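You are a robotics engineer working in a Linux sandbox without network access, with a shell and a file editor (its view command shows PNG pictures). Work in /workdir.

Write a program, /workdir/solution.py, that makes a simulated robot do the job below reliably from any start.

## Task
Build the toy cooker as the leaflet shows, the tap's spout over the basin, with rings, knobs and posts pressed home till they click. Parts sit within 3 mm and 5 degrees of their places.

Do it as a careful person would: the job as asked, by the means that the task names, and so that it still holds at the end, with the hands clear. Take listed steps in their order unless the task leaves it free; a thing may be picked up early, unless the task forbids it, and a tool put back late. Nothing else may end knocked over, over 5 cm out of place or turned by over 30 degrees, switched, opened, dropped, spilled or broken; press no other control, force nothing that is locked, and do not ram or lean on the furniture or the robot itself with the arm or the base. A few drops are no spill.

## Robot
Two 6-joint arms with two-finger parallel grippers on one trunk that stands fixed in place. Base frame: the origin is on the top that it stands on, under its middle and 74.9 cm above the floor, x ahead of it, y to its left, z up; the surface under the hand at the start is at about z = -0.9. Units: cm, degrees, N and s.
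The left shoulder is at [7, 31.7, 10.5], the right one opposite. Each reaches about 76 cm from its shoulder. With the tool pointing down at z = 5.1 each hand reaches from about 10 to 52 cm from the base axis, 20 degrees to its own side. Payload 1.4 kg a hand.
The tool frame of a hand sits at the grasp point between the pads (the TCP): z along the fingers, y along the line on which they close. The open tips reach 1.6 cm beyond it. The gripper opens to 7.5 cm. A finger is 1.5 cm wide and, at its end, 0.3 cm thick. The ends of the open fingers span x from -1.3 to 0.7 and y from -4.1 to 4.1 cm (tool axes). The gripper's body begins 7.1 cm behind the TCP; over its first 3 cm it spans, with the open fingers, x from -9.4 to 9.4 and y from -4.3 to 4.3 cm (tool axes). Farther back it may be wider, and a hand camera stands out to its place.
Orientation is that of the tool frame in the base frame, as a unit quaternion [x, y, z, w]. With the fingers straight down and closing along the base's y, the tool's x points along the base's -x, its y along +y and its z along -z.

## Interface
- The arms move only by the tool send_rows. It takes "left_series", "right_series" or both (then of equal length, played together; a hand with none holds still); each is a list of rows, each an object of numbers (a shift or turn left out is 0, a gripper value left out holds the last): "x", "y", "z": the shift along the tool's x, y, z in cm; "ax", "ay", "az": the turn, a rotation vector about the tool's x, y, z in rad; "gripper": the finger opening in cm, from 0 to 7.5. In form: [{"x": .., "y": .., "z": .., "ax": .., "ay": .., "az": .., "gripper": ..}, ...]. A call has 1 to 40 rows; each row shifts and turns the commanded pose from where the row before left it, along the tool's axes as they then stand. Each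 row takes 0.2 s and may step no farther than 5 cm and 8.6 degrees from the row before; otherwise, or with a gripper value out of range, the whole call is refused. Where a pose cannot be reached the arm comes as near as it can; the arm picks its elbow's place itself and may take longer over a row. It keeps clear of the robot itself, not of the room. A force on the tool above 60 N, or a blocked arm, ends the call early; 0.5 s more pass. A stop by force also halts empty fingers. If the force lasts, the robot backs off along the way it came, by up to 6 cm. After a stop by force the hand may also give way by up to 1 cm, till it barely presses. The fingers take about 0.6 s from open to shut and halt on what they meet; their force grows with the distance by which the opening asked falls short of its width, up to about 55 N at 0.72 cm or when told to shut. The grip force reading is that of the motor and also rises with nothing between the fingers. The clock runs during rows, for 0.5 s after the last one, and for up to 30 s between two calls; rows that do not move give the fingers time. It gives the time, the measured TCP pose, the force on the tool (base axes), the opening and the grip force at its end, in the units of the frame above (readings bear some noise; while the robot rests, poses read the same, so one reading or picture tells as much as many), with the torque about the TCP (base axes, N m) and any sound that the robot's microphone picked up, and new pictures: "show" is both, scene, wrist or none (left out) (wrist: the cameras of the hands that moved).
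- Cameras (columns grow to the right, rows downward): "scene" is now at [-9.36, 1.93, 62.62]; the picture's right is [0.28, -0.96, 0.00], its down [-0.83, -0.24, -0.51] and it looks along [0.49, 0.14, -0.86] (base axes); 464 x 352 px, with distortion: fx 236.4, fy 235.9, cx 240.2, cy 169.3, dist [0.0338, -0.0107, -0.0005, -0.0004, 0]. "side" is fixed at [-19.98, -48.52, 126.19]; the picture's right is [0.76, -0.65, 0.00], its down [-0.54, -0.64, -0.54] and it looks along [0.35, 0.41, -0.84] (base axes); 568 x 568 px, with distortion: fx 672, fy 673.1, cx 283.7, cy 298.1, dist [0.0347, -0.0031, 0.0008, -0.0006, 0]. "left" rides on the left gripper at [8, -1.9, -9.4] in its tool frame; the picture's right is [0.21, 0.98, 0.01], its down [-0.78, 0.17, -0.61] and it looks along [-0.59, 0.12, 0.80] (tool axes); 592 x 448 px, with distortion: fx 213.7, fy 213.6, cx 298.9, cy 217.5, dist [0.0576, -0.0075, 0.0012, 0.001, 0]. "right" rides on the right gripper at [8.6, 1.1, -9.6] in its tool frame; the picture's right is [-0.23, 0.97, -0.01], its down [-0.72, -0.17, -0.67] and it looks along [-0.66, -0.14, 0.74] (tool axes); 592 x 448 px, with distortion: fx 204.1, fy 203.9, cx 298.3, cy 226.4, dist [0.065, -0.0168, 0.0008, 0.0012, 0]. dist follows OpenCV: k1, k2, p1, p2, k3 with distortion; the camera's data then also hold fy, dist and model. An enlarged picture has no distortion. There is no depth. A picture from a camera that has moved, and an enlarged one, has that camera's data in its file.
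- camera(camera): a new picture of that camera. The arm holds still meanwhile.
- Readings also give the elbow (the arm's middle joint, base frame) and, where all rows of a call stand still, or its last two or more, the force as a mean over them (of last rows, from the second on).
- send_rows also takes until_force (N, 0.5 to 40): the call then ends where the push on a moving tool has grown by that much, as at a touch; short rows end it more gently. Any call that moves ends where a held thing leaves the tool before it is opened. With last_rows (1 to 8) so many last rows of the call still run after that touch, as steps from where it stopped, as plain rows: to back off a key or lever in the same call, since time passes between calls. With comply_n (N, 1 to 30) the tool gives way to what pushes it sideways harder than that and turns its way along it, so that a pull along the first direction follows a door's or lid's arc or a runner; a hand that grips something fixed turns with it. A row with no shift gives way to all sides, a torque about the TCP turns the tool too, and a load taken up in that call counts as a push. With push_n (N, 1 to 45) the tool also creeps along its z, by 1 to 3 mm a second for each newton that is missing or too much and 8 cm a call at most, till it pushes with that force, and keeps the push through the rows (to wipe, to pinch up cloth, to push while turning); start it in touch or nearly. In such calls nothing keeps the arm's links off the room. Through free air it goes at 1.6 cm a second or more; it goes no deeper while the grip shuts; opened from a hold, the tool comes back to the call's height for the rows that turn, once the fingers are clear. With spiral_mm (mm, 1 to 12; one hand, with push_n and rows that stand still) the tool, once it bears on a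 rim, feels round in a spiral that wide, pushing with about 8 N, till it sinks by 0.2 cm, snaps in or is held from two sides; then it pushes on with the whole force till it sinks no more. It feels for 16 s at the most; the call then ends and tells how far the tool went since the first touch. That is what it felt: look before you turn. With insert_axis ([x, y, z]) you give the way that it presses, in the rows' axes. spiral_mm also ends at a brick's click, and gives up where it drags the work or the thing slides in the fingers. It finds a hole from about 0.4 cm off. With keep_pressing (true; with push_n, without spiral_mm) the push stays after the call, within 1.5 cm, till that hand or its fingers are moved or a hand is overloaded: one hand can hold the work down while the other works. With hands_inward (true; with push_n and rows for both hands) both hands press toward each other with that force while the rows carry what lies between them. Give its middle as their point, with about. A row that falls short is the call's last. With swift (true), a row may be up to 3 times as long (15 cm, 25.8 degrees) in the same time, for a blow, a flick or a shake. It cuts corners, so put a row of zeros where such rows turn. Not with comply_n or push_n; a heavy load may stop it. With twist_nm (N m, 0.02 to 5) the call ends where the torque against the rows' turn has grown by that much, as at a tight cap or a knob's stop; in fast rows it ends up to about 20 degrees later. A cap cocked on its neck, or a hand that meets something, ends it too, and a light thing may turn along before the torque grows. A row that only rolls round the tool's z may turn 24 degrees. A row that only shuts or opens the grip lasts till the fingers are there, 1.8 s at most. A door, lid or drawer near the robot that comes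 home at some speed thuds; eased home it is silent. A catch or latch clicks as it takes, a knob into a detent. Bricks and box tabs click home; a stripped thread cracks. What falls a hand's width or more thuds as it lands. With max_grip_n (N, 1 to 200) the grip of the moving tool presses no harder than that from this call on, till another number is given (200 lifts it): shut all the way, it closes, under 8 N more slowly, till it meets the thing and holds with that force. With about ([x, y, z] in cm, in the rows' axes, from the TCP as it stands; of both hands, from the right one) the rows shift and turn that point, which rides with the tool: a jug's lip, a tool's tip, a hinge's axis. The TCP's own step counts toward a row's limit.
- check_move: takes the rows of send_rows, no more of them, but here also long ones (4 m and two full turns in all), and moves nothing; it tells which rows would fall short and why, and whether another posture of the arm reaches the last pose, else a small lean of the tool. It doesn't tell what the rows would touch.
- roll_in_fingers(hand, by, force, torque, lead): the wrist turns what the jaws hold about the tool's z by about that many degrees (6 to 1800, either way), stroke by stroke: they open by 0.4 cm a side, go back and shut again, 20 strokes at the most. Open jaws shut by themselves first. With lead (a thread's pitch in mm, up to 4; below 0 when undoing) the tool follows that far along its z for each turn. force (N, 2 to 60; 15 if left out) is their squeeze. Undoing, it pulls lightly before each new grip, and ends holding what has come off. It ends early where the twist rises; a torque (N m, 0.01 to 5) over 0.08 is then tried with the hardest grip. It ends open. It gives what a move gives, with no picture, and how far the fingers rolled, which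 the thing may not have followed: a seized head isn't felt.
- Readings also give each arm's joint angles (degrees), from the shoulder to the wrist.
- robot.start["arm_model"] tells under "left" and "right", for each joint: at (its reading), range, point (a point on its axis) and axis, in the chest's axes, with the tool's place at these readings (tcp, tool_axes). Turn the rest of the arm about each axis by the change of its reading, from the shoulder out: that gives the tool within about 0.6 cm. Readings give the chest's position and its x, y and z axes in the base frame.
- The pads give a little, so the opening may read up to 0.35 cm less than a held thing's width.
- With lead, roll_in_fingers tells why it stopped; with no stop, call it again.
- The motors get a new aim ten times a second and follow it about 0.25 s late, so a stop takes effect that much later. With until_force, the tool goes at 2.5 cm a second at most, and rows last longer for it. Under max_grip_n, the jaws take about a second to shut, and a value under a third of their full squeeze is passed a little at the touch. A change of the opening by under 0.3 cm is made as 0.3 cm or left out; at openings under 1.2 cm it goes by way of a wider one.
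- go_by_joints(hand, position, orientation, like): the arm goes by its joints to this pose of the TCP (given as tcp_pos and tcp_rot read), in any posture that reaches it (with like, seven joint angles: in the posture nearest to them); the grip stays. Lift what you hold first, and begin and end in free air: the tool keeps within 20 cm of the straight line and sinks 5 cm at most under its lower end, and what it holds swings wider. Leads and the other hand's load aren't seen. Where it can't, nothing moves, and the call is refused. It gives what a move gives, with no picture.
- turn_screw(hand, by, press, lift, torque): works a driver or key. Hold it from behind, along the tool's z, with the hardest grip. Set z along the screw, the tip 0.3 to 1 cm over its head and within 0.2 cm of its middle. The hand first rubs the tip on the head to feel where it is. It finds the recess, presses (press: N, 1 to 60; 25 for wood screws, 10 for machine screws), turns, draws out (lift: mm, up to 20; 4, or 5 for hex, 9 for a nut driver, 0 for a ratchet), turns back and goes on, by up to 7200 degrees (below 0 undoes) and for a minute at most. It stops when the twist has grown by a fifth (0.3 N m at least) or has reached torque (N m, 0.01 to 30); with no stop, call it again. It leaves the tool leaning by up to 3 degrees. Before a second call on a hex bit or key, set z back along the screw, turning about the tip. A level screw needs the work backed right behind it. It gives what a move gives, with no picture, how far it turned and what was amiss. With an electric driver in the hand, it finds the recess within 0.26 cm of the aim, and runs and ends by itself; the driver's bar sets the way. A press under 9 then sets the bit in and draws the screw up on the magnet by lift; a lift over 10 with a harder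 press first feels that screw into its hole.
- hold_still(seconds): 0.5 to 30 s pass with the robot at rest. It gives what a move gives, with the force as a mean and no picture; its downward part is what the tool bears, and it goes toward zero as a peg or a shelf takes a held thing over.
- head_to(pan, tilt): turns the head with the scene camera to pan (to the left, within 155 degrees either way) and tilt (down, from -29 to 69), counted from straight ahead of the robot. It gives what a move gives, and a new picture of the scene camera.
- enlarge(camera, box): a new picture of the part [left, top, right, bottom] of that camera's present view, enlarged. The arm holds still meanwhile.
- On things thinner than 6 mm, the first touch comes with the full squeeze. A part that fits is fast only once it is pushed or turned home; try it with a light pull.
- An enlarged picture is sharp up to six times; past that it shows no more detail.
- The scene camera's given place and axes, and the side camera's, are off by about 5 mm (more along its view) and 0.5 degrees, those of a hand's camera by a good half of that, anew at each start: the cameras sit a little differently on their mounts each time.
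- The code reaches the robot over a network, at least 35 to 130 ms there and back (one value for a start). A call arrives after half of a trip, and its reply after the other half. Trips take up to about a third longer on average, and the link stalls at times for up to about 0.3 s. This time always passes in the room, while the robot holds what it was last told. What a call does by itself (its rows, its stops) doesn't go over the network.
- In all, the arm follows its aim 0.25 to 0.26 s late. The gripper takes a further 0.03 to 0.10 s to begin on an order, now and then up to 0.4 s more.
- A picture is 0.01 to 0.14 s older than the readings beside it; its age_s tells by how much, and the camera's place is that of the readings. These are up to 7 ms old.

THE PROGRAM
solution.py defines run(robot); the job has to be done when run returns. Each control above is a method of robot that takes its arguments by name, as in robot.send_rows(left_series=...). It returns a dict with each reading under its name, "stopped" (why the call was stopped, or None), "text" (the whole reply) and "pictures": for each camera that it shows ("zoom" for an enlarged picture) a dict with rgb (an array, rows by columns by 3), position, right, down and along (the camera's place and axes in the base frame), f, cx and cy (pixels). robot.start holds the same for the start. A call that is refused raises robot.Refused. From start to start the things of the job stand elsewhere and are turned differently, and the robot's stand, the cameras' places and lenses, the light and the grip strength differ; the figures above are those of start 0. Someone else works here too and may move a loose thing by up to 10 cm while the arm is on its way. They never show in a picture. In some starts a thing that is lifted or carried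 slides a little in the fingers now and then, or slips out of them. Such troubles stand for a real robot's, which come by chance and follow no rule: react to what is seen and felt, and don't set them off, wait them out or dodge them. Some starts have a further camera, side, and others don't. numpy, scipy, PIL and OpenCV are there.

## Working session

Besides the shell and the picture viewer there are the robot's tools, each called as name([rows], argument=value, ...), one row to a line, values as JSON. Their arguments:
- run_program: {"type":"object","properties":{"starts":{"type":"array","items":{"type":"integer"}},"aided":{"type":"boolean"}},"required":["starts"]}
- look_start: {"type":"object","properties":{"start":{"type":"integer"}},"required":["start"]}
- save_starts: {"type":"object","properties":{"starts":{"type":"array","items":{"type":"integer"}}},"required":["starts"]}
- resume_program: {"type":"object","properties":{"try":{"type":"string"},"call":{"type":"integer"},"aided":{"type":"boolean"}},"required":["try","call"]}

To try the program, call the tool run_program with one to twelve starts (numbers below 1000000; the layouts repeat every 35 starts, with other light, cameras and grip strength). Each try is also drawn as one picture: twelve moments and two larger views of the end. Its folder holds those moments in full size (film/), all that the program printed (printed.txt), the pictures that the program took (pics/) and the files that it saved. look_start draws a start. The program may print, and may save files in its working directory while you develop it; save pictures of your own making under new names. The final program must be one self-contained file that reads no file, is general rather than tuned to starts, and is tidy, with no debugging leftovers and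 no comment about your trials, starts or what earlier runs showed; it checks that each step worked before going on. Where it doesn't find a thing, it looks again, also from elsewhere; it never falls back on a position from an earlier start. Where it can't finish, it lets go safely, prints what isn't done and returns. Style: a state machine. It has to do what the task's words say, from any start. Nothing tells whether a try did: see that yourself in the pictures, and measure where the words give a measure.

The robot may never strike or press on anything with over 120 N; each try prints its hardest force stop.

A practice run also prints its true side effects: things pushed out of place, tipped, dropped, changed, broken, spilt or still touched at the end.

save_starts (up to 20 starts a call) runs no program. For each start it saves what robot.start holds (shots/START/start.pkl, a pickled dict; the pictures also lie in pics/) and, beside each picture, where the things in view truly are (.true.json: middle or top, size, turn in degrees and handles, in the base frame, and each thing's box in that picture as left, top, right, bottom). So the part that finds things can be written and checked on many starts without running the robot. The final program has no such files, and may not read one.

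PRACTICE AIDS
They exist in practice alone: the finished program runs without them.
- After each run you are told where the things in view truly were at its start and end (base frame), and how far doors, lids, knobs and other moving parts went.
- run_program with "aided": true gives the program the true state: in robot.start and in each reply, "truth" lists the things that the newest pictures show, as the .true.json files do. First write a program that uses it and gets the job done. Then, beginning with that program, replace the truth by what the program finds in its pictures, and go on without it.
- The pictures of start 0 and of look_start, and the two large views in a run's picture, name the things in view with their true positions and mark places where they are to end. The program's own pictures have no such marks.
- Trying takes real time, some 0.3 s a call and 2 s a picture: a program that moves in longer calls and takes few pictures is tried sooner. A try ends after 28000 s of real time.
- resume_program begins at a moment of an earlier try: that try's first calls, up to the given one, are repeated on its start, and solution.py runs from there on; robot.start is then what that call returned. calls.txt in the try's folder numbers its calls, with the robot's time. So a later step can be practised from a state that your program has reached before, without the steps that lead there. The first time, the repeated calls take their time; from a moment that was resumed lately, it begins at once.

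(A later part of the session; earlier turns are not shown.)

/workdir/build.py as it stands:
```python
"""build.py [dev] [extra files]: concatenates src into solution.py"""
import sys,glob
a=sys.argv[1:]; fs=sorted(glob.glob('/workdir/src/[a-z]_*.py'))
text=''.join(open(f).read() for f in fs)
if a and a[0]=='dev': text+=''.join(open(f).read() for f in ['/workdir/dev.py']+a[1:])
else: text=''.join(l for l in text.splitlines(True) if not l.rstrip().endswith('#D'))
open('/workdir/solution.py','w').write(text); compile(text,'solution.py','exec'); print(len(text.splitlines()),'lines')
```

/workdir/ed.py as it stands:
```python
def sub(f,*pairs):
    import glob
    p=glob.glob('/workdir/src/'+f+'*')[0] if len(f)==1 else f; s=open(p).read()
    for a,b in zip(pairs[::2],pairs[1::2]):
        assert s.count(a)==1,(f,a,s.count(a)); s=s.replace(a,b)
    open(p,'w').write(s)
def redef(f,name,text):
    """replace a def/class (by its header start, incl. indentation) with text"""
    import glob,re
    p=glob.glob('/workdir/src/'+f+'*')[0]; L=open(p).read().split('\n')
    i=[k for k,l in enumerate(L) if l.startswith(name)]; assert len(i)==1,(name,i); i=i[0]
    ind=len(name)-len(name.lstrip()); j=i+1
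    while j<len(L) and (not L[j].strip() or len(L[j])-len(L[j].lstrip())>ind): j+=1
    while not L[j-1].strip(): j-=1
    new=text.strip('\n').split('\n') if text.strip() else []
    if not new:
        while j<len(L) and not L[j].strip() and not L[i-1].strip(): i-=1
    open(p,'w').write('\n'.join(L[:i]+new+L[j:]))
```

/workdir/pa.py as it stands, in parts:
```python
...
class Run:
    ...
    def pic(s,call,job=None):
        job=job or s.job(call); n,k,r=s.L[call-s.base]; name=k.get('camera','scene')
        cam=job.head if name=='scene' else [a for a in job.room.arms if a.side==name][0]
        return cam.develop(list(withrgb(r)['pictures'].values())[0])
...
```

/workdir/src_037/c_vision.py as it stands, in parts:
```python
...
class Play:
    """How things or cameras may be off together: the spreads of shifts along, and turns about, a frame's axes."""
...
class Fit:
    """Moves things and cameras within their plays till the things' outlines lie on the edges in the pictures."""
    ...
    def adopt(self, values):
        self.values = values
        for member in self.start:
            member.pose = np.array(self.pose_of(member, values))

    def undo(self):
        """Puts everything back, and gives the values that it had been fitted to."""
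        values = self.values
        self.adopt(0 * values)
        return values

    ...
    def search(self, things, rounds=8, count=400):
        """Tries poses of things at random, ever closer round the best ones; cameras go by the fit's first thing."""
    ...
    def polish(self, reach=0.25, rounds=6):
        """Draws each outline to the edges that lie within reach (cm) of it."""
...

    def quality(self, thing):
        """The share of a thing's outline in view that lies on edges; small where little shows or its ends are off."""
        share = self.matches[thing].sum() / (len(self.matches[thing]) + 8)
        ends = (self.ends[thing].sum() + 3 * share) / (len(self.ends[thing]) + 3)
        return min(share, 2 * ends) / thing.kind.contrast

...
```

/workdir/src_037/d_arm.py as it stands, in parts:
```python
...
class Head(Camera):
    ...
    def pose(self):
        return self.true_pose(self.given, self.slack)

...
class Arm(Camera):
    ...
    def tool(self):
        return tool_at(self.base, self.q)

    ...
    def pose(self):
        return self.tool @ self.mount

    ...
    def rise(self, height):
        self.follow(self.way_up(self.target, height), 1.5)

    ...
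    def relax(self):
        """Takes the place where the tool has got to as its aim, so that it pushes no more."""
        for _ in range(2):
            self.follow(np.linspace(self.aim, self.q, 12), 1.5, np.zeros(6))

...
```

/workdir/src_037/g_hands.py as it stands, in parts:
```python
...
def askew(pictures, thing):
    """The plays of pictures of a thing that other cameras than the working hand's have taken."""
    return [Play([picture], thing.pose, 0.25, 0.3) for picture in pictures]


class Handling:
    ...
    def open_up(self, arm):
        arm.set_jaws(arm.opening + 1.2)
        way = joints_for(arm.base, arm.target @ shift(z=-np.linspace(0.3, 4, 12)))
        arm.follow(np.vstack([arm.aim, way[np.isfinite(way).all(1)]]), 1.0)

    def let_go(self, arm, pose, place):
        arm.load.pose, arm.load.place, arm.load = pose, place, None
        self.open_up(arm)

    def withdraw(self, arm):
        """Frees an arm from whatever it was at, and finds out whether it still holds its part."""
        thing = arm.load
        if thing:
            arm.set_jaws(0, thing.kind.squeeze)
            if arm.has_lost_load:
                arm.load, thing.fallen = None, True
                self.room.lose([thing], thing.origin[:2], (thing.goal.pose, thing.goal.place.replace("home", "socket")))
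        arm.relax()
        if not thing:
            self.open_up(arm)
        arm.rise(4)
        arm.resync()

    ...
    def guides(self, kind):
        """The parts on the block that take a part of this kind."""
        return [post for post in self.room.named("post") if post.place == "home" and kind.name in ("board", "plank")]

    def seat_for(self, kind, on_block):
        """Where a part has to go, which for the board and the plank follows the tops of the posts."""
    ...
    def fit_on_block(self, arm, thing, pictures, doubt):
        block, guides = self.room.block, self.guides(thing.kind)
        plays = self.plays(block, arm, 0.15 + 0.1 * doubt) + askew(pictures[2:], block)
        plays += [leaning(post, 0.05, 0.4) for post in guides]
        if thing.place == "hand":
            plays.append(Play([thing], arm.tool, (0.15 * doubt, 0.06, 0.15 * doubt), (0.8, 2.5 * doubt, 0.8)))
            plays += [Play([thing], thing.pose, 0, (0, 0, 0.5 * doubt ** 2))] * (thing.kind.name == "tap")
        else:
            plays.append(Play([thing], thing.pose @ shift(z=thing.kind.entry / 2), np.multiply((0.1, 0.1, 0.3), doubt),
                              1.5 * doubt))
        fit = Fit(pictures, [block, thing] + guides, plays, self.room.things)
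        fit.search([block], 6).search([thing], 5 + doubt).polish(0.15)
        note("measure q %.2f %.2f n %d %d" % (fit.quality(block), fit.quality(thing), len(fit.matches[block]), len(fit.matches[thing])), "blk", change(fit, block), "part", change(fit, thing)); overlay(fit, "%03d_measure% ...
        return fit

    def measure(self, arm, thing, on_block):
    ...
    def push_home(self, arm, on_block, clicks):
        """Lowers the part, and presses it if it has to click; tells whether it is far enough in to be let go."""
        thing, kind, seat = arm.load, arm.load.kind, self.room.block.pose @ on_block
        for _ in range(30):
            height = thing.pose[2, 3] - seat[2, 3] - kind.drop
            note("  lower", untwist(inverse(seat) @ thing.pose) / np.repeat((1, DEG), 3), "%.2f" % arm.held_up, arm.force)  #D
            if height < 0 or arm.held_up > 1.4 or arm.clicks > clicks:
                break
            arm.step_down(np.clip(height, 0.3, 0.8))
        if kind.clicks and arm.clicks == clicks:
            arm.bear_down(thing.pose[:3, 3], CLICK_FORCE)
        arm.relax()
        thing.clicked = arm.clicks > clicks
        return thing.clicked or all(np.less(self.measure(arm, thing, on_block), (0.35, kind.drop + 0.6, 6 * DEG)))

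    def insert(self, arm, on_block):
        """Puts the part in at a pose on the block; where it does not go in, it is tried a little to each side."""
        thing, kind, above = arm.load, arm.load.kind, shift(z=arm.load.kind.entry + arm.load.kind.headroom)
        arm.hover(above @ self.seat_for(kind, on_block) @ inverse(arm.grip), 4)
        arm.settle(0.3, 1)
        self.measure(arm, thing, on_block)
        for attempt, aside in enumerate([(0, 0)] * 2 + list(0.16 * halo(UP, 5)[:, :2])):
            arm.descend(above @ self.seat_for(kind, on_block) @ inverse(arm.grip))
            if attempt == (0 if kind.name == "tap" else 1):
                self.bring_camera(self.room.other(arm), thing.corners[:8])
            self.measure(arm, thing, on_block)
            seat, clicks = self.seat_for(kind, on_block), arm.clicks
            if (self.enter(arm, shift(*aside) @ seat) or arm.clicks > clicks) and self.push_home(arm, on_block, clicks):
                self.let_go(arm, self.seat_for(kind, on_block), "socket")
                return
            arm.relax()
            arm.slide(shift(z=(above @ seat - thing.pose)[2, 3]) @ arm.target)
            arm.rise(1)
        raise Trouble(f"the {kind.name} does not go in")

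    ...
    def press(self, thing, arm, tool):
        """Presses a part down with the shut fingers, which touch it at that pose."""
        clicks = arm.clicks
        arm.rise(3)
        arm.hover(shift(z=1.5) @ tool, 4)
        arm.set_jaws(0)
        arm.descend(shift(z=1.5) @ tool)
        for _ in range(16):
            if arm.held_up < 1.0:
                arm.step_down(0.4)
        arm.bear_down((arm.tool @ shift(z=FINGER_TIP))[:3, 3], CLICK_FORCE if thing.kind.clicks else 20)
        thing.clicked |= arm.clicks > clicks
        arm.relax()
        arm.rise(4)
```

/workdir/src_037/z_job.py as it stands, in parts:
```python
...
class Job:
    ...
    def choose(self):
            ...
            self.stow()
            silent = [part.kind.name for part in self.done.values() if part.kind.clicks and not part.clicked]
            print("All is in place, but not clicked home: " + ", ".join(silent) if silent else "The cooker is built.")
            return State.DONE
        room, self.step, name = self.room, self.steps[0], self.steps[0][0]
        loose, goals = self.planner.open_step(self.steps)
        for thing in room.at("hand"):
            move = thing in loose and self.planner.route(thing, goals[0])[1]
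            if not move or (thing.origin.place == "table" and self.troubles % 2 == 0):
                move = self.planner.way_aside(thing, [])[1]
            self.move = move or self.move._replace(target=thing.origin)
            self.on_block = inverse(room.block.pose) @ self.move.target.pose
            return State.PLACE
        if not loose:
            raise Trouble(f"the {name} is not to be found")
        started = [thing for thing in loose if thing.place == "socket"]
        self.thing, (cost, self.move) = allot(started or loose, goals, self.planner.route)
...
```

```bash
cd /workdir && cat src/d_arm.py
```

```text
# ---------------------------------------------------------------- the head and the arms

class Camera:
    """What the head and the hands share; both tell the true pose of their camera from the one that is given."""

    def __init__(self, robot, room, name):
        self.robot, self.room, self.name = robot, room, name
        self.lens = Lens(robot.start["pictures"][name])
        self.mount_error, self.casts = np.zeros(6), []  # the colour casts that the robot's own grey has shown
        self.slack = np.zeros(6)                        # where each joint lies in its backlash, from -1 to 1

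    def develop(self, data):
        pose = self.true_pose(given_pose(data), self.slack)
        view = inverse(pose)
        hulls = [carry(view, np.add(middle, half * CUBE)) for middle, half in ROBOT_BOXES[:6]]
        balls = [np.c_[carry(view, MAST_BALLS[:, :3]), MAST_BALLS[:, 3]]]
        for arm in self.room.arms:
            centres, radii = arm.balls(arm.q[None], arm.opening)
            balls.append(np.c_[carry(view, centres[0]), radii + 0.3][-7 if arm is self else 0:])
            hulls += [carry(inverse(self.mount) if arm is self else view @ arm.tool, hull)
                      for hull in hand_hulls(arm.opening)]
        picture = Picture(data, pose, hulls, np.vstack(balls))
        if np.allclose(picture.focal, self.lens.focal, 0.01):
            own = cv2.erode(picture.covered([]).astype(np.uint8), np.ones((25, 25))) > 0
            if own.mean() > 0.03:
                self.casts.append((np.median(picture.tones()[own], 0) - ROBOT_TONE) * (1, 1, 0))
        picture.cast = np.median(self.casts or [np.zeros(3)], 0)
        return picture

    def look(self):
        return self.develop(self.robot.camera(camera=self.name)["pictures"][self.name])

    def zoom(self, points, margin):
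        """An enlarged picture of these points with a margin (cm) round them."""
        there = carry(inverse(self.pose), points)
        there = there[there[:, 2] > min(2, there[:, 2].max() - 1)]
        pixels = self.lens.project(there[:, None] + margin * halo(there)).reshape(-1, 2).clip(0, self.lens.size)
        size = np.clip(np.ptp(pixels, axis=0), self.lens.size[0] / 7, self.lens.size)
        low = np.clip((pixels.min(0) + pixels.max(0) - size) / 2, 0, self.lens.size - size)
        reply = self.robot.enlarge(camera=self.name, box=[int(v) for v in (*low, *(low + size))])
        return self.develop(reply["pictures"]["zoom"])


class Head(Camera):
    def __init__(self, robot, room):
        super().__init__(robot, room, "scene")
        self.base, self.given = np.eye(4), given_pose(robot.start["pictures"]["scene"])

    @property
    def pose(self):
        return self.true_pose(self.given, self.slack)

    def true_pose(self, given, _slack):
        return self.base @ given @ twist(self.mount_error)

    def turn_to(self, pan, tilt):
        data = self.robot.head_to(pan=float(pan), tilt=float(tilt))["pictures"]["scene"]
        self.given = given_pose(data)
        return self.develop(data)

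    def look_round(self, pans=(50, -50, 5)):
        return [self.turn_to(pan, 56) for pan in pans]

    @staticmethod
    def angles_for(point, aside):
        """The pan and tilt, in degrees, that look past a point by that much."""
        x, y, z = point - NECK
        return (np.degrees([np.arctan2(y, x), np.arctan2(-z, np.hypot(x, y))]) + aside).clip((-150, 0), (150, 68))

    def zoom(self, points, margin):
        """Turns first if the points are out of view, or show better past the arms from another angle."""
        angles = self.angles_for(points.mean(0), grid((0, 15, -15, 30, -30, 45, -45, 60, -60), (0, 15)))
        poses = [self.pose, *shift(*NECK) @ turn(Z, angles[:, 0] * DEG) @ turn(Y, angles[:, 1] * DEG) @ NECK_TO_EYE]
        centres, radii = (np.concatenate(column, -2 + i) for i, column in
                          enumerate(zip(*[arm.balls(arm.q[None], arm.opening) for arm in self.room.arms])))
        shares = []
        for view in inverse(np.array(poses)):
            there = carry(view, points)
            shares.append((self.lens.holds(self.lens.project(there), 6 + 3 * margin)
                           & ~behind_balls(there, carry(view, centres[0]), radii + 1)).mean())
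        if max(shares) > shares[0] + 0.1:
            self.turn_to(*angles[np.argmax(shares) - 1])
        return super().zoom(points, margin)


class Arm(Camera):
    """An arm with its hand and camera. Poses and joint angles are the true ones unless called read or given."""

    def __init__(self, robot, room, side):
        super().__init__(robot, room, side)
        self.side = side
        self.load = self.grasp = self.grip = self.held_at = None        # what it holds, how, where, and at what opening
        self.base = self.given_base = shift(*ARM_BASES[side])
        self.offsets, self.sag, self.backlash, self.read_q = np.zeros(6), SAG, BACKLASH, np.zeros(6)
        self.read(robot.start)
        self.command = self.read_q                      # the posture of the commanded pose
        self.aim, self.lead = self.q, np.zeros(6)       # the posture wanted, and by how much the command leads it
        self.given_mount = inverse(tool_at(self.base, self.read_q)) @ given_pose(robot.start["pictures"][side])
        self.hand, self.clicks = hand_balls(self.given_mount[:3, 3]), 0

    # -- where it is

    def read(self, reply):
        pose = shift(*reply[self.side + "_tcp_pos"])
        pose[:3, :3] = Rotation.from_quat(reply[self.side + "_tcp_rot"]).as_matrix()
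        read_q = joints_for(self.given_base, pose)
        self.slack = np.clip(self.slack - (read_q - self.read_q) / (self.backlash + 1e-6), -1, 1)
        self.read_q, self.opening, self.reply = read_q, reply[self.side + "_grip_width"], reply

    def as_true(self, read_q, slack=0):
        return read_q + self.offsets + self.sag * own_weight(read_q) + self.backlash * slack

    def as_read(self, q):
        guess = 2 * q - self.as_true(q)
        return guess + q - self.as_true(guess)

    @property
    def q(self):
        return self.as_true(self.read_q, self.slack)

    @property
    def tool(self):
        return tool_at(self.base, self.q)

    @property
    def target(self):
        return tool_at(self.base, self.aim)

    @property
    def stowed(self):
        return abs(self.aim - STOWED).max() < 8 * DEG

    @property
    def force(self):
        return np.array(self.reply[self.side + "_contact_force"])

    @property
    def mount(self):
        return self.given_mount @ twist(self.mount_error)

    @property
    def pose(self):
        return self.tool @ self.mount

    def true_pose(self, given, slack):
        read_q = joints_for(self.given_base, given @ inverse(self.given_mount))
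        return tool_at(self.base, self.as_true(read_q, slack)) @ self.mount

    def limits(self, margin=0.0):
        return JOINT_LOW + self.offsets + margin, JOINT_HIGH + self.offsets - margin

    def open_hand(self, opening):
        """The centres of the hand's balls in the tool frame, for one or many openings."""
        return self.hand[:, :3] + np.multiply.outer(np.multiply.outer(opening / 2, self.hand[:, 4]), (0, 1, 0))

    def balls(self, q, opening, loaded=False):
        """Centres and radii of balls that cover the hand, what it holds, and the links, in postures q[n, 6]."""
        frames = links(self.base, q)
        groups = [(frames[-1], self.open_hand(opening), self.hand[:, 3])]
        if loaded and self.load:
            groups.append((frames[-1] @ self.grip, self.load.kind.balls[:, :3], self.load.kind.balls[:, 3]))
        groups += [(frames[link], balls[:, :3], balls[:, 3]) for link, balls in LINK_BALLS.items()]
        return (np.concatenate([carry(frame, centres) for frame, centres, _ in groups], 1),
                np.concatenate([radii for _, _, radii in groups]))

    def fits(self, kind):
        """Which grasps keep all of the hand but its pads clear of the part."""
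        room = box_distance(carry(kind.grasps, self.open_hand(kind.widths + 1.6)), kind.boxes) - self.hand[:, 3]
        return (room > np.where(self.hand[:, 4] == 0, 0.6, 0.1)).all(1)

    def way_up(self, tool, height):
        """Postures that lift the fingertips straight up from a pose; the hand tips where the wrist needs it."""
        way, tilt, (low, high) = [joints_for(self.base, tool)], 0.0, self.limits(1.5 * DEG)
        hinge = shift(*(tool @ shift(z=FINGER_TIP))[:3, 3]) @ turn(Z, way[0][0])
        for z in np.arange(0.5, height + 0.01, 0.5):
            tilts = tilt + np.array([0, 0.5, -0.5, 1, -1, 1.5, -1.5, 2, -2, 3, -3, 5, -5, 8, -8]) * DEG
            q = np.nan_to_num(joints_for(self.base, shift(z=z) @ hinge @ turn(Y, tilts) @ inverse(hinge) @ tool))
            good = np.flatnonzero(((q > low) & (q < high)).all(1) & (q[:, 2] > 25 * DEG))
            if len(good) == 0:
                break
            tilt = tilts[good[0]]
            way.append(q[good[0]])
        return np.array(way)

    # -- moving it

    def call(self, rows, **options):
        reply = self.robot.send_rows(**{self.side + "_series": rows}, **options)
        for arm in self.room.arms:
            arm.read(reply)
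        self.clicks += any(word in str(self.reply.get("heard")) for word in ("snap", "click"))
        if self.load:
            self.load.pose = self.tool @ self.grip

    def pick_up(self, thing, grasp, grip):
        self.load, self.grasp, self.grip, self.held_at, thing.place = thing, grasp, grip, self.opening, "hand"

    @property
    def has_lost_load(self):
        return self.load is not None and self.opening < max(self.held_at - 0.8, self.held_at / 2)

    def send(self, commands):
        """Takes the commanded pose through these read postures, one a row."""
        commands = np.vstack([self.command, commands])
        poses = tool_at(self.given_base, commands)
        self.call([dict(zip(("x", "y", "z", "ax", "ay", "az"), map(float, step)))
                   for step in untwist(inverse(poses[:-1]) @ poses[1:])])
        self.command = commands[-1]
        if self.reply["stopped"] or self.has_lost_load:
            passed = np.linspace(commands[:-1], commands[1:], 9).reshape(-1, 6)
            reset = "is now the measured" in self.reply["text"]
            self.command = self.read_q if reset else passed[length(passed - self.read_q).argmin()]
            self.aim, self.lead = self.as_true(self.command), np.zeros(6)
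            raise Trouble(self.reply["stopped"] or f"the {self.load.kind.name} has slipped out of the fingers")
        short = re.search(r"row (\d+): ([^;]*); short by ([\d.]+) cm and ([\d.]+)", self.reply["text"])
        if short:                                       # the commanded pose stays where the arm could get to
            row, lack, weights = int(short[1]), float(short[3]) + float(short[4]) / 10, (1, 0.1 / DEG)
            undone = min(lack / (np.dot(gap(*poses[row - 1:row + 1]), weights) + 1e-6), 1)
            self.command = commands[row] + undone * (commands[row - 1] - commands[row])
            if lack + np.dot(gap(poses[row], poses[-1]), weights) > 1:
                self.aim, self.lead = self.as_true(self.command), np.zeros(6)
                self.room.guard += 0.7 * ("body" in short[2])
                raise Trouble(f"the {self.side} arm has fallen short of its aim")

    def follow(self, way, pace, lead=None):
        """Moves the aim along a line of postures, easing in and out, by at most that pace (cm a row)."""
        if not np.isfinite(way).all():
            raise Trouble(f"out of the {self.side} arm's reach")
        leads = np.linspace(self.lead, self.lead if lead is None else lead, len(way) + 1)[1:]
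        line = np.vstack([self.command, np.clip(self.as_read(way) + leads, JOINT_LOW, JOINT_HIGH)])
        poses = tool_at(self.given_base, line)
        distances, angles = gap(poses[:-1], poses[1:])
        gone = np.r_[0, np.cumsum(np.max([distances, 34 * angles, 28 * abs(np.diff(line, axis=0)).max(1)], 0) + 1e-6)]
        calls = int(gone[-1] / pace / 36) + 1
        count = int(min(gone[-1] / pace / calls + 4, 2 * gone[-1] / pace + 2))
        speeds = np.minimum(np.minimum(np.arange(count), np.arange(count)[::-1]) + 1, 4)
        for call in range(calls):
            along = gone[-1] * (call + np.cumsum(speeds) / speeds.sum()) / calls
            self.send(np.transpose([np.interp(along, gone, joint) for joint in line.T]))
        self.aim, self.lead = way[-1], leads[-1]

    def swing(self, way):
        self.follow(way[1:], 2.6 if self.load else 4.0, np.zeros(6))

    def travel(self, q, margin=2.5):
        """Goes to a posture by a way that keeps clear of everything."""
        if not np.isfinite(q).all():
            raise Trouble(f"out of the {self.side} arm's reach")
        if abs(q - self.aim).max() > 0.5 * DEG:
            for way in self.room.path(self, q, margin):
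                self.swing(way)

    def hover(self, tool, height=10.0):
        """Travels to a place above a pose where the hand is well clear of everything."""
        way = self.way_up(tool, height)
        room = self.room.clearances(self, np.nan_to_num(way), self.opening, loaded=True)[0]
        self.travel(way[(np.minimum(room, 3) - 0.01 * abs(np.arange(len(way)) - 3)).argmax()])

    def descend(self, tool):
        """Comes down on a pose from above."""
        self.follow(self.way_up(tool, self.target[2, 3] - tool[2, 3])[::-1], 1.0)

    def rise(self, height):
        self.follow(self.way_up(self.target, height), 1.5)

    def slide(self, tool, pace=1.0):
        """Takes the tool straight to a pose."""
        self.follow(joints_for(self.base, blend(self.target, tool, np.linspace(0, 1, 13)[1:])), pace)

    def lean(self, lead, pace=1.0):
        """Changes by how much the command leads the aim."""
        self.follow(np.tile(self.aim, (12, 1)), pace, lead)

    def settle(self, within, tries):
        """Makes up for what the soft joints lag behind."""
        for _ in range(tries):
            distance, angle = gap(self.tool, self.target)
            if distance + 3 * angle > within:
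                self.lean(np.clip(self.lead + self.aim - self.q, -4 * DEG, 4 * DEG))

    def stray(self):
        """The change of posture that would undo what the tool has turned and gone sideways from its aim."""
        return joints_for(self.base, shift(z=self.tool[2, 3] - self.target[2, 3]) @ self.target) - self.q

    def step_down(self, depth):
        self.follow(joints_for(self.base, shift(z=-depth) @ self.target)[None], 0.6, self.lead + 0.8 * self.stray())

    @property
    def held_up(self):
        """By how much something keeps the tool above its aim."""
        return self.tool[2, 3] - self.target[2, 3]

    def strength(self, q, point):
        """The hardest push straight down at a point that the soft joints can give in these postures, in N."""
        return MOST_LEAD / length(joint_torques(links(self.base, q), point, -UP) / STIFFNESS)

    def bear_down(self, point, most):
        """Leads the soft joints so that they press straight down at a point, harder and harder, till a click."""
        clicks = self.clicks
        for force in np.arange(most % 6 + 6, most + 1, 6):
            more = np.clip(self.force + (0, 0, -force), (-3, -3, -9), 3) * (0.4, 0.4, 1)
            leads = self.lead + np.linspace(0, joint_torques(links(self.base, self.q), point, more) / STIFFNESS, 9)[1:]
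            leads = leads[length(self.as_read(self.aim) + leads - self.read_q) < MOST_LEAD]
            if self.clicks > clicks or len(leads) == 0:
                break
            self.lean(leads[-1], 0.6)
            note("  push", force, self.force, self.reply[self.side + "_moment"], self.clicks - clicks, "%.0f" % self.strength(self.q, point), "%.1f" % (length(self.lead) / DEG))  #D

    def urge(self, point, depth):
        """Presses lightly straight down at a point, which merely lowering the soft arm does not, to sink that deep."""
        lead, goal = self.lead, self.held_up - depth
        for overdrive in 1.0, 1.6, 2.2, 2.8:
            if self.held_up > goal:
                torques = joint_torques(links(self.base, self.q), point, -UP)
                give = torques / STIFFNESS
                self.lean(lead + self.q - self.aim + overdrive * give / (100 * give @ torques), 0.6)
                note("  urge", overdrive, "%.1f N" % (overdrive / (100 * give @ torques)), (self.tool - self.target)[:3, 3], self.force)  #D
        self.follow(np.linspace(self.aim, joints_for(self.base, shift(z=self.held_up) @ self.target), 12), 0.6, lead)

    def haul(self, tools, lift):
        """Drags a heavy thing through these poses, bearing some of its weight (N); the joints' lag is made up for."""
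        self.lean(self.lead + joint_torques(links(self.base, self.q), self.tool[:3, 3], (0, 0, lift)) / STIFFNESS, 0.6)
        for q in joints_for(self.base, tools):
            lead = self.lead + 0.7 * (self.aim - self.q)
            if length(q + lead - self.q) > 23 * DEG:
                break
            self.follow(np.linspace(self.aim, q, 4)[1:], 0.8, lead)
            note("  haul", untwist(inverse(self.target) @ self.tool) / np.repeat((1, DEG), 3), "%.1f" % (length(lead) / DEG), self.opening, self.force)  #D

    def relax(self):
        """Takes the place where the tool has got to as its aim, so that it pushes no more."""
        for _ in range(2):
            self.follow(np.linspace(self.aim, self.q, 12), 1.5, np.zeros(6))

    def set_jaws(self, opening, force=200):
        self.call([{"gripper": float(np.clip(opening, 0, WIDEST))}, {"x": 0.0}], max_grip_n=force)

    def resync(self):
        """Makes sure, in free air, that the robot has the commanded pose where this program thinks it is."""
        pose = tool_at(self.given_base, self.command)
        self.read(self.robot.go_by_joints(hand=self.side, position=pose[:3, 3].tolist(),
                                          orientation=Rotation.from_matrix(pose[:3, :3]).as_quat().tolist(),
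                                          like=list(self.reply[self.side + "_joint angles"])))
```

```bash
cd /workdir && ./py <<'E'
from ed import *
sub('c','''    def quality(self, thing):
''','''    def sweep(self, thing):
        """Shifts a slender thing along the z of the last play, of which its long edges tell nothing, to fit its ends."""
        start, tried = self.values, {}
        for step in np.linspace(-3, 3, 13):
            self.adopt(start + step * np.eye(len(start))[-4])
            tried[step] = self.polish(0.15, 3).ends[thing].sum() - abs(step), self.values
        self.adopt(max(tried.values(), key=lambda pair: pair[0])[1])
        return self.polish(0.15)

    def quality(self, thing):
''')
sub('g','''            plays += [Play([thing], thing.pose, 0, (0, 0, 0.5 * doubt ** 2))] * (thing.kind.name == "tap")
''','''            plays += [Play([thing], thing.pose, 0, (0, 0, 0.5 * doubt ** 2))] * (thing.kind.name == "tap")
            plays += [Play([thing], thing.pose, (0, 0, 0.5), 0)] * sunk
''','''        plays = self.plays(block, arm, 0.15 + 0.1 * doubt) + askew(pictures[2:], block)
''','''        sunk = (thing.kind.name, thing.place) == ("post", "hand") and doubt > 1
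        plays = self.plays(block, arm, 0.15 + 0.1 * doubt) + askew(pictures[2:], block)
''','''        fit.search([block], 6).search([thing], 5 + doubt).polish(0.15)
''','''        fit.search([block], 6).search([thing], 5 + doubt).polish(0.15)
        if sunk:
            fit.sweep(thing)
''')
E
python3 build.py dev && cat > tsweep.py <<'E'
from pa import *
import re,sys,time
def test(run):
    R=Run(run); c=None
    for l in open(R.d+'/notes.txt'):
        if 'CHOSE' in l: c=l; first=True
        if c and 'CHOSE post' in c and 'measure q' in l and first:
            first=False; call=int(l[1:].split()[0])
            calls=[call]
            while R.L[calls[0]-1][0] in('camera','enlarge','head_to'): calls.insert(0,calls[0]-1)
            calls=[k for k in calls if R.L[k][0]!='head_to']
            out=[]
            for up in (0,0.4,0.8,1.2):
                job=R.job(call); pics=[R.pic(k) for k in calls]; arm=job.move.arm; t=arm.load; t.pose=p0=arm.tool@arm.grip
                t.pose=G['shift'](z=up)@t.pose
                t0=time.time()
                fit=job.handling.fit_on_block(arm,t,pics,1); q1=fit.quality(t); z1=t.pose[2,3]-p0[2,3]; fit.undo()
                fit=job.handling.fit_on_block(arm,t,pics,4)
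                out.append('%.2f %5.2f > %.2f %5.2f'%(q1,z1,fit.quality(t),t.pose[2,3]-p0[2,3]))
            print(run,call,len(fit.ends[t]),' | '.join(out),'%.1fs'%(time.time()-t0),flush=True)
for r in sys.argv[1:]: test(r)
E
(python3 tsweep.py 037_start244 037_start233 037_start234 037_start235 037_start236 037_start237 > tmp/s1.txt 2>&1 &  python3 tsweep.py 037_start238 037_start239 037_start240 037_start241 037_start242 037_start243 > tmp/s2.txt 2>&1; wait); cat tmp/s1.txt tmp/s2.txt
```

```text
2775 lines
037_start244 653 70 0.84  0.10 > 0.83  0.11 | 0.83  0.14 > 0.83  0.12 | 0.43  0.80 > 0.83  0.12 | 0.39  1.21 > 0.83  0.12 1.5s
037_start244 715 47 0.15  0.01 > 0.87 -1.15 | 0.25  0.41 > 0.87 -1.15 | 0.69  0.92 > 0.87 -1.15 | 0.75  1.10 > 0.75  1.10 1.2s
037_start233 602 82 0.66  0.11 > 0.66  0.12 | 0.65  0.13 > 0.66  0.12 | 0.65  0.19 > 0.66  0.12 | 0.55  1.22 > 0.66  0.12 1.4s
037_start233 666 78 0.68  0.05 > 0.69  0.11 | 0.69  0.17 > 0.69  0.11 | 0.70  0.29 > 0.69  0.11 | 0.60  1.11 > 0.69  0.11 1.5s
037_start234 694 78 0.81 -0.11 > 0.81 -0.12 | 0.81 -0.08 > 0.81 -0.12 | 0.71  0.64 > 0.81 -0.12 | 0.65  1.16 > 0.81 -0.12 1.5s
037_start234 759 77 0.90  0.02 > 0.90  0.02 | 0.90  0.04 > 0.90  0.02 | 0.39  0.85 > 0.90  0.02 | 0.42  1.19 > 0.90  0.02 1.6s
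037_start235 607 77 0.72  0.07 > 0.72  0.07 | 0.71  0.11 > 0.72  0.07 | 0.66  0.49 > 0.72  0.08 | 0.59  0.95 > 0.72  0.08 1.4s
037_start235 663 69 0.89  0.07 > 0.88  0.08 | 0.88  0.10 > 0.88  0.08 | 0.43  0.64 > 0.88  0.08 | 0.21  1.11 > 0.88  0.08 1.5s
037_start236 604 70 0.83  0.03 > 0.83  0.04 | 0.82  0.08 > 0.83  0.04 | 0.30  0.83 > 0.83  0.04 | 0.20  1.14 > 0.83  0.04 1.4s
037_start236 666 70 0.81 -0.21 > 0.81 -0.22 | 0.81 -0.15 > 0.81 -0.22 | 0.26  0.62 > 0.81 -0.22 | 0.21  1.37 > 0.81 -0.22 1.5s
037_start237 727 75 0.82  0.10 > 0.82  0.12 | 0.82  0.15 > 0.82  0.12 | 0.81  0.26 > 0.82  0.13 | 0.31  1.18 > 0.82  0.13 1.5s
037_start237 789 72 0.81 -0.41 > 0.82 -0.52 | 0.80 -0.28 > 0.82 -0.51 | 0.28  0.66 > 0.82 -0.51 | 0.56  1.40 > 0.82 -0.51 1.7s
037_start238 566 62 0.82  0.07 > 0.82  0.08 | 0.82  0.11 > 0.82  0.08 | 0.44  0.55 > 0.82  0.09 | 0.33  1.21 > 0.82  0.09 1.3s
037_start238 625 56 0.78  0.21 > 0.78  0.23 | 0.78  0.25 > 0.78  0.24 | 0.77  0.31 > 0.78  0.24 | 0.41  1.06 > 0.78  0.24 1.5s
037_start239 730 78 0.88  0.03 > 0.88  0.03 | 0.87  0.10 > 0.87  0.07 | 0.83  0.35 > 0.87  0.07 | 0.75  1.20 > 0.87  0.08 1.3s
037_start239 794 76 0.80 -0.01 > 0.80 -0.01 | 0.80  0.08 > 0.80 -0.01 | 0.61  0.72 > 0.80 -0.01 | 0.40  1.18 > 0.80 -0.00 1.4s
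037_start240 592 71 0.73  0.12 > 0.73  0.14 | 0.73  0.16 > 0.73  0.14 | 0.60  0.71 > 0.73  0.15 | 0.60  1.16 > 0.73  0.15 1.3s
037_start240 657 70 0.77 -0.00 > 0.77  0.01 | 0.78  0.02 > 0.77  0.01 | 0.67  0.76 > 0.77  0.01 | 0.65  1.23 > 0.77  0.01 1.4s
037_start241 580 74 0.78  0.11 > 0.77  0.13 | 0.78  0.16 > 0.77  0.13 | 0.54  0.81 > 0.78  0.14 | 0.57  1.25 > 0.77  0.14 1.5s
037_start241 641 73 0.90  0.10 > 0.89  0.10 | 0.89  0.12 > 0.89  0.10 | 0.52  0.63 > 0.89  0.11 | 0.44  1.19 > 0.89  0.11 1.7s
037_start242 615 60 0.89  0.12 > 0.88  0.14 | 0.88  0.14 > 0.88  0.14 | 0.42  0.76 > 0.87  0.14 | 0.39  0.92 > 0.87  0.14 1.1s
037_start242 674 69 0.75  0.18 > 0.75  0.21 | 0.75  0.24 > 0.75  0.23 | 0.59  0.85 > 0.80  0.12 | 0.53  1.07 > 0.75  0.23 1.5s
037_start243 731 60 0.65  0.04 > 0.68  0.23 | 0.69  0.16 > 0.68  0.23 | 0.65  0.49 > 0.68  0.24 | 0.58  0.82 > 0.69  0.12 1.3s
037_start243 789 77 0.83  0.01 > 0.83  0.01 | 0.82  0.02 > 0.83  0.01 | 0.68  0.70 > 0.83  0.01 | 0.55  1.13 > 0.83  0.01 1.3s
```

```bash
cd /workdir && ./py <<'E'
from ed import *
redef('c','    def sweep','''
    def sweep(self, thing):
        """Shifts a slender thing along the last play's z, of which its long edges tell nothing, till its ends fit."""
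        start, tried = self.values, []
        for step in np.linspace(-4, 4, 17):
            self.adopt(start + step * np.eye(len(start))[-4])
            tried.append((self.polish(0.15, 3).ends[thing].sum() - abs(step), self.values))
        self.adopt(max(tried, key=lambda pair: pair[0])[1])
        return self.polish(0.15)
''')
sub('g','''            plays += [Play([thing], thing.pose, (0, 0, 0.5), 0)] * sunk
''','',
'''        sunk = (thing.kind.name, thing.place) == ("post", "hand") and doubt > 1
''','',
'''        block, guides = self.room.block, self.guides(thing.kind)
''','''        block, guides, slender = self.room.block, self.guides(thing.kind), thing.kind.name == "post"
''',
'''        fit = Fit(pictures, [block, thing] + guides, plays, self.room.things)
''','''        plays += [Play([thing], thing.pose, (0, 0, 0.5), 0)] * slender
        fit = Fit(pictures, [block, thing] + guides, plays, self.room.things)
''','if sunk:','if slender:',
'''                self.let_go(arm, self.seat_for(kind, on_block), "socket")
''','''                self.let_go(arm, self.seat_for(kind, on_block), "socket")
                thing.clicked = arm.clicks > clicks
''','''            thing.clicked = arm.clicks > clicks
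            arm.relax()
        self.open_up(arm)
''','''            arm.relax()
        self.open_up(arm)
        thing.clicked = arm.clicks > clicks
''','''        thing.clicked |= arm.clicks > clicks
        arm.relax()
        arm.rise(4)''','''        arm.relax()
        arm.rise(4)
        thing.clicked |= arm.clicks > clicks''')
sub('z','''if not move or (thing.origin.place == "table" and self.troubles % 2 == 0):''','''if not move or self.troubles % (2 if thing.origin.place == "table" else 4) == 0:''')
E
python3 build.py dev; python3 lint.py; grep -n "def way_aside" -A22 src/e_plan.py
# how large are slides of other held parts in earlier runs?
./py <<'E'
import glob,re,collections,numpy as np
for f in sorted(glob.glob('/workdir/runs/0[23]*/notes.txt')):
    if f.split('/')[3][:3] in('034','035'): continue
    c=None; st=None
    for l in open(f):
        if 'CHOSE' in l: c=l.split('CHOSE')[1].strip()
        if '==' in l: st=l.split()[-1]
        if 'measure q' in l and st=='PLACE':
            v=np.array(l.split('part')[1].strip().strip('[]').split(),float)
            if np.linalg.norm(v[:3])>0.55 or np.linalg.norm(v[3:])>6: print(f.split('/')[3],l.split()[0],c,l.split()[4:6],v)
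E
```

```text
2775 lines
undefined STOP in snapshot
undefined RESUME in run
undefined PATCH in run
352:    def way_aside(self, thing, keep_off):
353-        """The cost and the move that put a part down clear of other things."""
354-        ways = [(3, self.table(thing, spot, True)) for spot in self.table_spots(thing, 5, keep_off)]
355-        ways += [(0, halt) for halt in self.turned_seats(thing) if thing.place == "socket"]
356-        return self.best_way(thing, self.taking(thing), ways)
357-
358-    def nudging(self, thing):
359-        """The arm, and the poses from and to which its fingers push a part to where it can be taken; or None."""
360-        room, found, balls = self.room, [], thing.kind.balls
361-        swings, tilts = grid(np.arange(0, 360, 15), (0, 15, 30, 42, -15, -30)).T * DEG
362-        hands = shift(z=0.3 + 0.7 * abs(np.sin(tilts))) @ fingertips(swings, tilts)
363-        for way in spin(turn(Z, np.arange(0, 360, 20) * DEG), np.array([[1.0, 0, 0]]))[:, 0]:
364-            poses = shift(*np.outer(way, (2, 4, 6, 8))) @ thing.pose
365-            there, behind = carry(poses, balls[:, :3]) + (0, 0, 1), ((thing.corners - thing.middle) @ way).min() - 1.5
366-            if (room.distance(there, [thing]) < balls[:, 3]).any() or room.inset(there).min() < 4:
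367-                continue
368-            first, last = (shift(*thing.middle[:2] + s * way[:2], room.table) @ hands for s in (behind, behind + 10))
369-            freed = self.table(thing, Spot(poses[-2], "table", 2.0), True).costs
370-            for arm in room.arms:
371-                costs = np.max([self.posture_costs(arm, tools, NUDGE_OPENING, skip) for tools, skip in (
372-                    (shift(z=4) @ first, []), (first, []), ((first + last) / 2, [thing]), (last, [thing]))], 0)
373-                costs += 2 * abs(hands[:, :3, 0] @ (way[1], -way[0], 0)) + 40 / (np.isfinite(freed).sum() + 1e-9)
374-                found.append((costs.min(), (arm, first[costs.argmin()], last[costs.argmin()])))
022_start52 [447 red knob 2.0 right 0 home tilt 0 ['0.72', '0.49'] [ 0.03  0.17 -0.07 -5.58  4.52 -0.02]
022_start58 [482 red knob 3.5 right 4 home tilt 32 ['0.76', '0.36'] [  0.04   0.11  -0.23 -14.31   6.58   0.04]
022_start58 [504 red knob 3.5 right 4 home tilt 32 ['0.77', '0.28'] [  0.03   0.07  -0.18 -12.62   5.65   0.03]
022_start80 [124 basin 2.0 left 7 home tilt 10 ['0.76', '0.79'] [ 0.01 -0.09  0.01 -6.71  2.12  0.09]
022_start86 [124 basin 1.6 left 2 home tilt 16 ['0.80', '0.85'] [  0.11  -0.06   0.06  -6.77 -10.41  -0.03]
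022_start86 [405 red knob 4.6 right 5 home tilt 40 ['0.74', '0.42'] [-0.29 -0.49  0.12 -9.23  5.49  0.03]
022_start86 [409 red knob 4.6 right 5 home tilt 40 ['0.78', '0.43'] [-0.24 -0.4   0.01 -9.05  5.49 -0.02]
022_start86 [433 red knob 4.6 right 5 home tilt 40 ['0.80', '0.45'] [-0.25 -0.41 -0.03 -9.12  5.52 -0.07]
022_start86 [455 red knob 4.6 right 5 home tilt 40 ['0.76', '0.44'] [-0.27 -0.45  0.02 -9.15  5.55 -0.04]
022_start86 [477 red knob 4.6 right 5 home tilt 40 ['0.79', '0.47'] [-0.28 -0.46  0.02 -8.76  5.17 -0.05]
022_start86 [498 red knob 4.6 right 5 home tilt 40 ['0.80', '0.47'] [-0.27 -0.45 -0.02 -8.8   5.29 -0.03]
022_start86 [520 red knob 4.6 right 5 home tilt 40 ['0.77', '0.44'] [-0.22 -0.36  0.01 -8.62  5.2  -0.04]
022_start86 [544 red knob 4.6 right 5 home tilt 40 ['0.76', '0.46'] [-0.25 -0.42 -0.04 -8.53  5.22 -0.1 ]
022_start86 [583 red knob 4.6 right 5 home tilt 40 ['0.80', '0.43'] [ -0.1   -0.35  -0.05 -10.98   3.27  -0.06]
022_start86 [604 red knob 4.6 right 5 home tilt 40 ['0.80', '0.45'] [-1.400e-01 -4.900e-01 -1.000e-02 -1.017e+01  3.070e+00 -5.000e-02]
022_start86 [625 red knob 4.6 right 5 home tilt 40 ['0.77', '0.44'] [-0.06 -0.19 -0.06 -6.47  1.92 -0.01]
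022_start86 [647 red knob 4.6 right 5 home tilt 40 ['0.77', '0.43'] [-0.09 -0.33  0.01 -9.11  2.65 -0.06]
029_start115 [410 red knob 3.5 right 4 home tilt 32 ['0.80', '0.31'] [-0.15 -0.16 -0.1  -9.98  8.75  0.01]
029_start115 [414 red knob 3.5 right 4 home tilt 32 ['0.78', '0.35'] [ -0.36  -0.41   0.03 -10.93   9.62  -0.04]
029_start115 [678 board 2.2 left 117 home tilt 34 ['0.86', '0.73'] [-0.36  0.21 -0.2   2.78  5.52  0.13]
029_start67 [704 board 2.0 right 138 home tilt 48 ['0.67', '0.53'] [-0.34 -0.12 -1.64 -0.24  2.54 -0.44]
029_start67 [732 board 2.0 right 138 home tilt 48 ['0.73', '0.76'] [-0.53 -0.02  0.07 -0.89  6.67  0.53]
031_start107 [390 tap 3.1 left 53 home tilt 45 ['0.80', '0.83'] [-0.02 -0.07  0.58  0.18 -0.64  0.2 ]
031_start131 [474 red knob 2.0 right 0 home tilt 0 ['0.66', '0.44'] [-0.26 -0.01  0.37  1.34 -7.25 -0.03]
033_start156 [467 red knob 5.7 right 5 home tilt 40 ['0.82', '0.47'] [ 0.   -0.01 -0.07 -7.89 -4.4   0.02]
036_start223 [195 tap 12.4 left 77 socket tilt 58 ['0.68', '0.39'] [  1.08  -0.17  -0.31  -1.92 -21.71  -6.5 ]
036_start223 [201 tap 12.4 left 77 socket tilt 58 ['0.77', '0.48'] [ 0.2  -0.11  0.53  0.07 -8.17 -2.04]
036_start224 [192 basin 2.7 right 4 home tilt 32 ['0.77', '0.73'] [ 0.07  0.08  0.06  4.8  -3.71 -0.05]
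036_start226 [129 basin 1.6 left 2 home tilt 16 ['0.79', '0.47'] [ 0.13  0.   -0.17 -3.17 -5.28  0.05]
036_start226 [129 basin 1.6 left 2 home tilt 16 ['0.80', '0.83'] [  0.16  -0.07   0.06  -6.78 -10.46  -0.11]
036_start226 [485 red knob 5.8 right 5 home tilt 40 ['0.78', '0.46'] [-0.03  0.03 -0.09 -7.29 -3.95  0.  ]
036_start229 [434 red knob 3.9 left 4 home tilt 32 ['0.73', '0.34'] [ 0.12  0.03 -0.14 -5.13 11.63  0.  ]
036_start229 [639 post 1.1 left 6 home tilt 18 ['0.90', '0.78'] [-0.08  0.01 -1.27 -0.41 -0.16  0.09]
036_start231 [165 tap 6.9 left 53 home tilt 45 ['0.74', '0.60'] [ 0.39 -0.03 -0.54  0.56 -2.83  2.97]
037_start233 [204 tap 8.1 left 3 socket tilt 71 ['0.89', '0.89'] [-0.05  0.13 -0.76  0.47  0.15 -0.34]
037_start237 [117 basin 2.5 left 3 home tilt 24 ['0.79', '0.78'] [ 0.17 -0.01  0.16 -3.55 -7.07  0.12]
037_start239 [605 red knob 2.1 right 0 home tilt 0 ['0.60', '0.40'] [-0.05  0.01  0.01  2.   -5.77  0.04]
037_start241 [125 basin 1.3 right 2 home tilt 16 ['0.87', '0.82'] [ 0.18  0.04  0.08  6.47 -3.2  -0.21]
```

```bash
cd /workdir && cp -r src src_038
```

```text
(no output)
```

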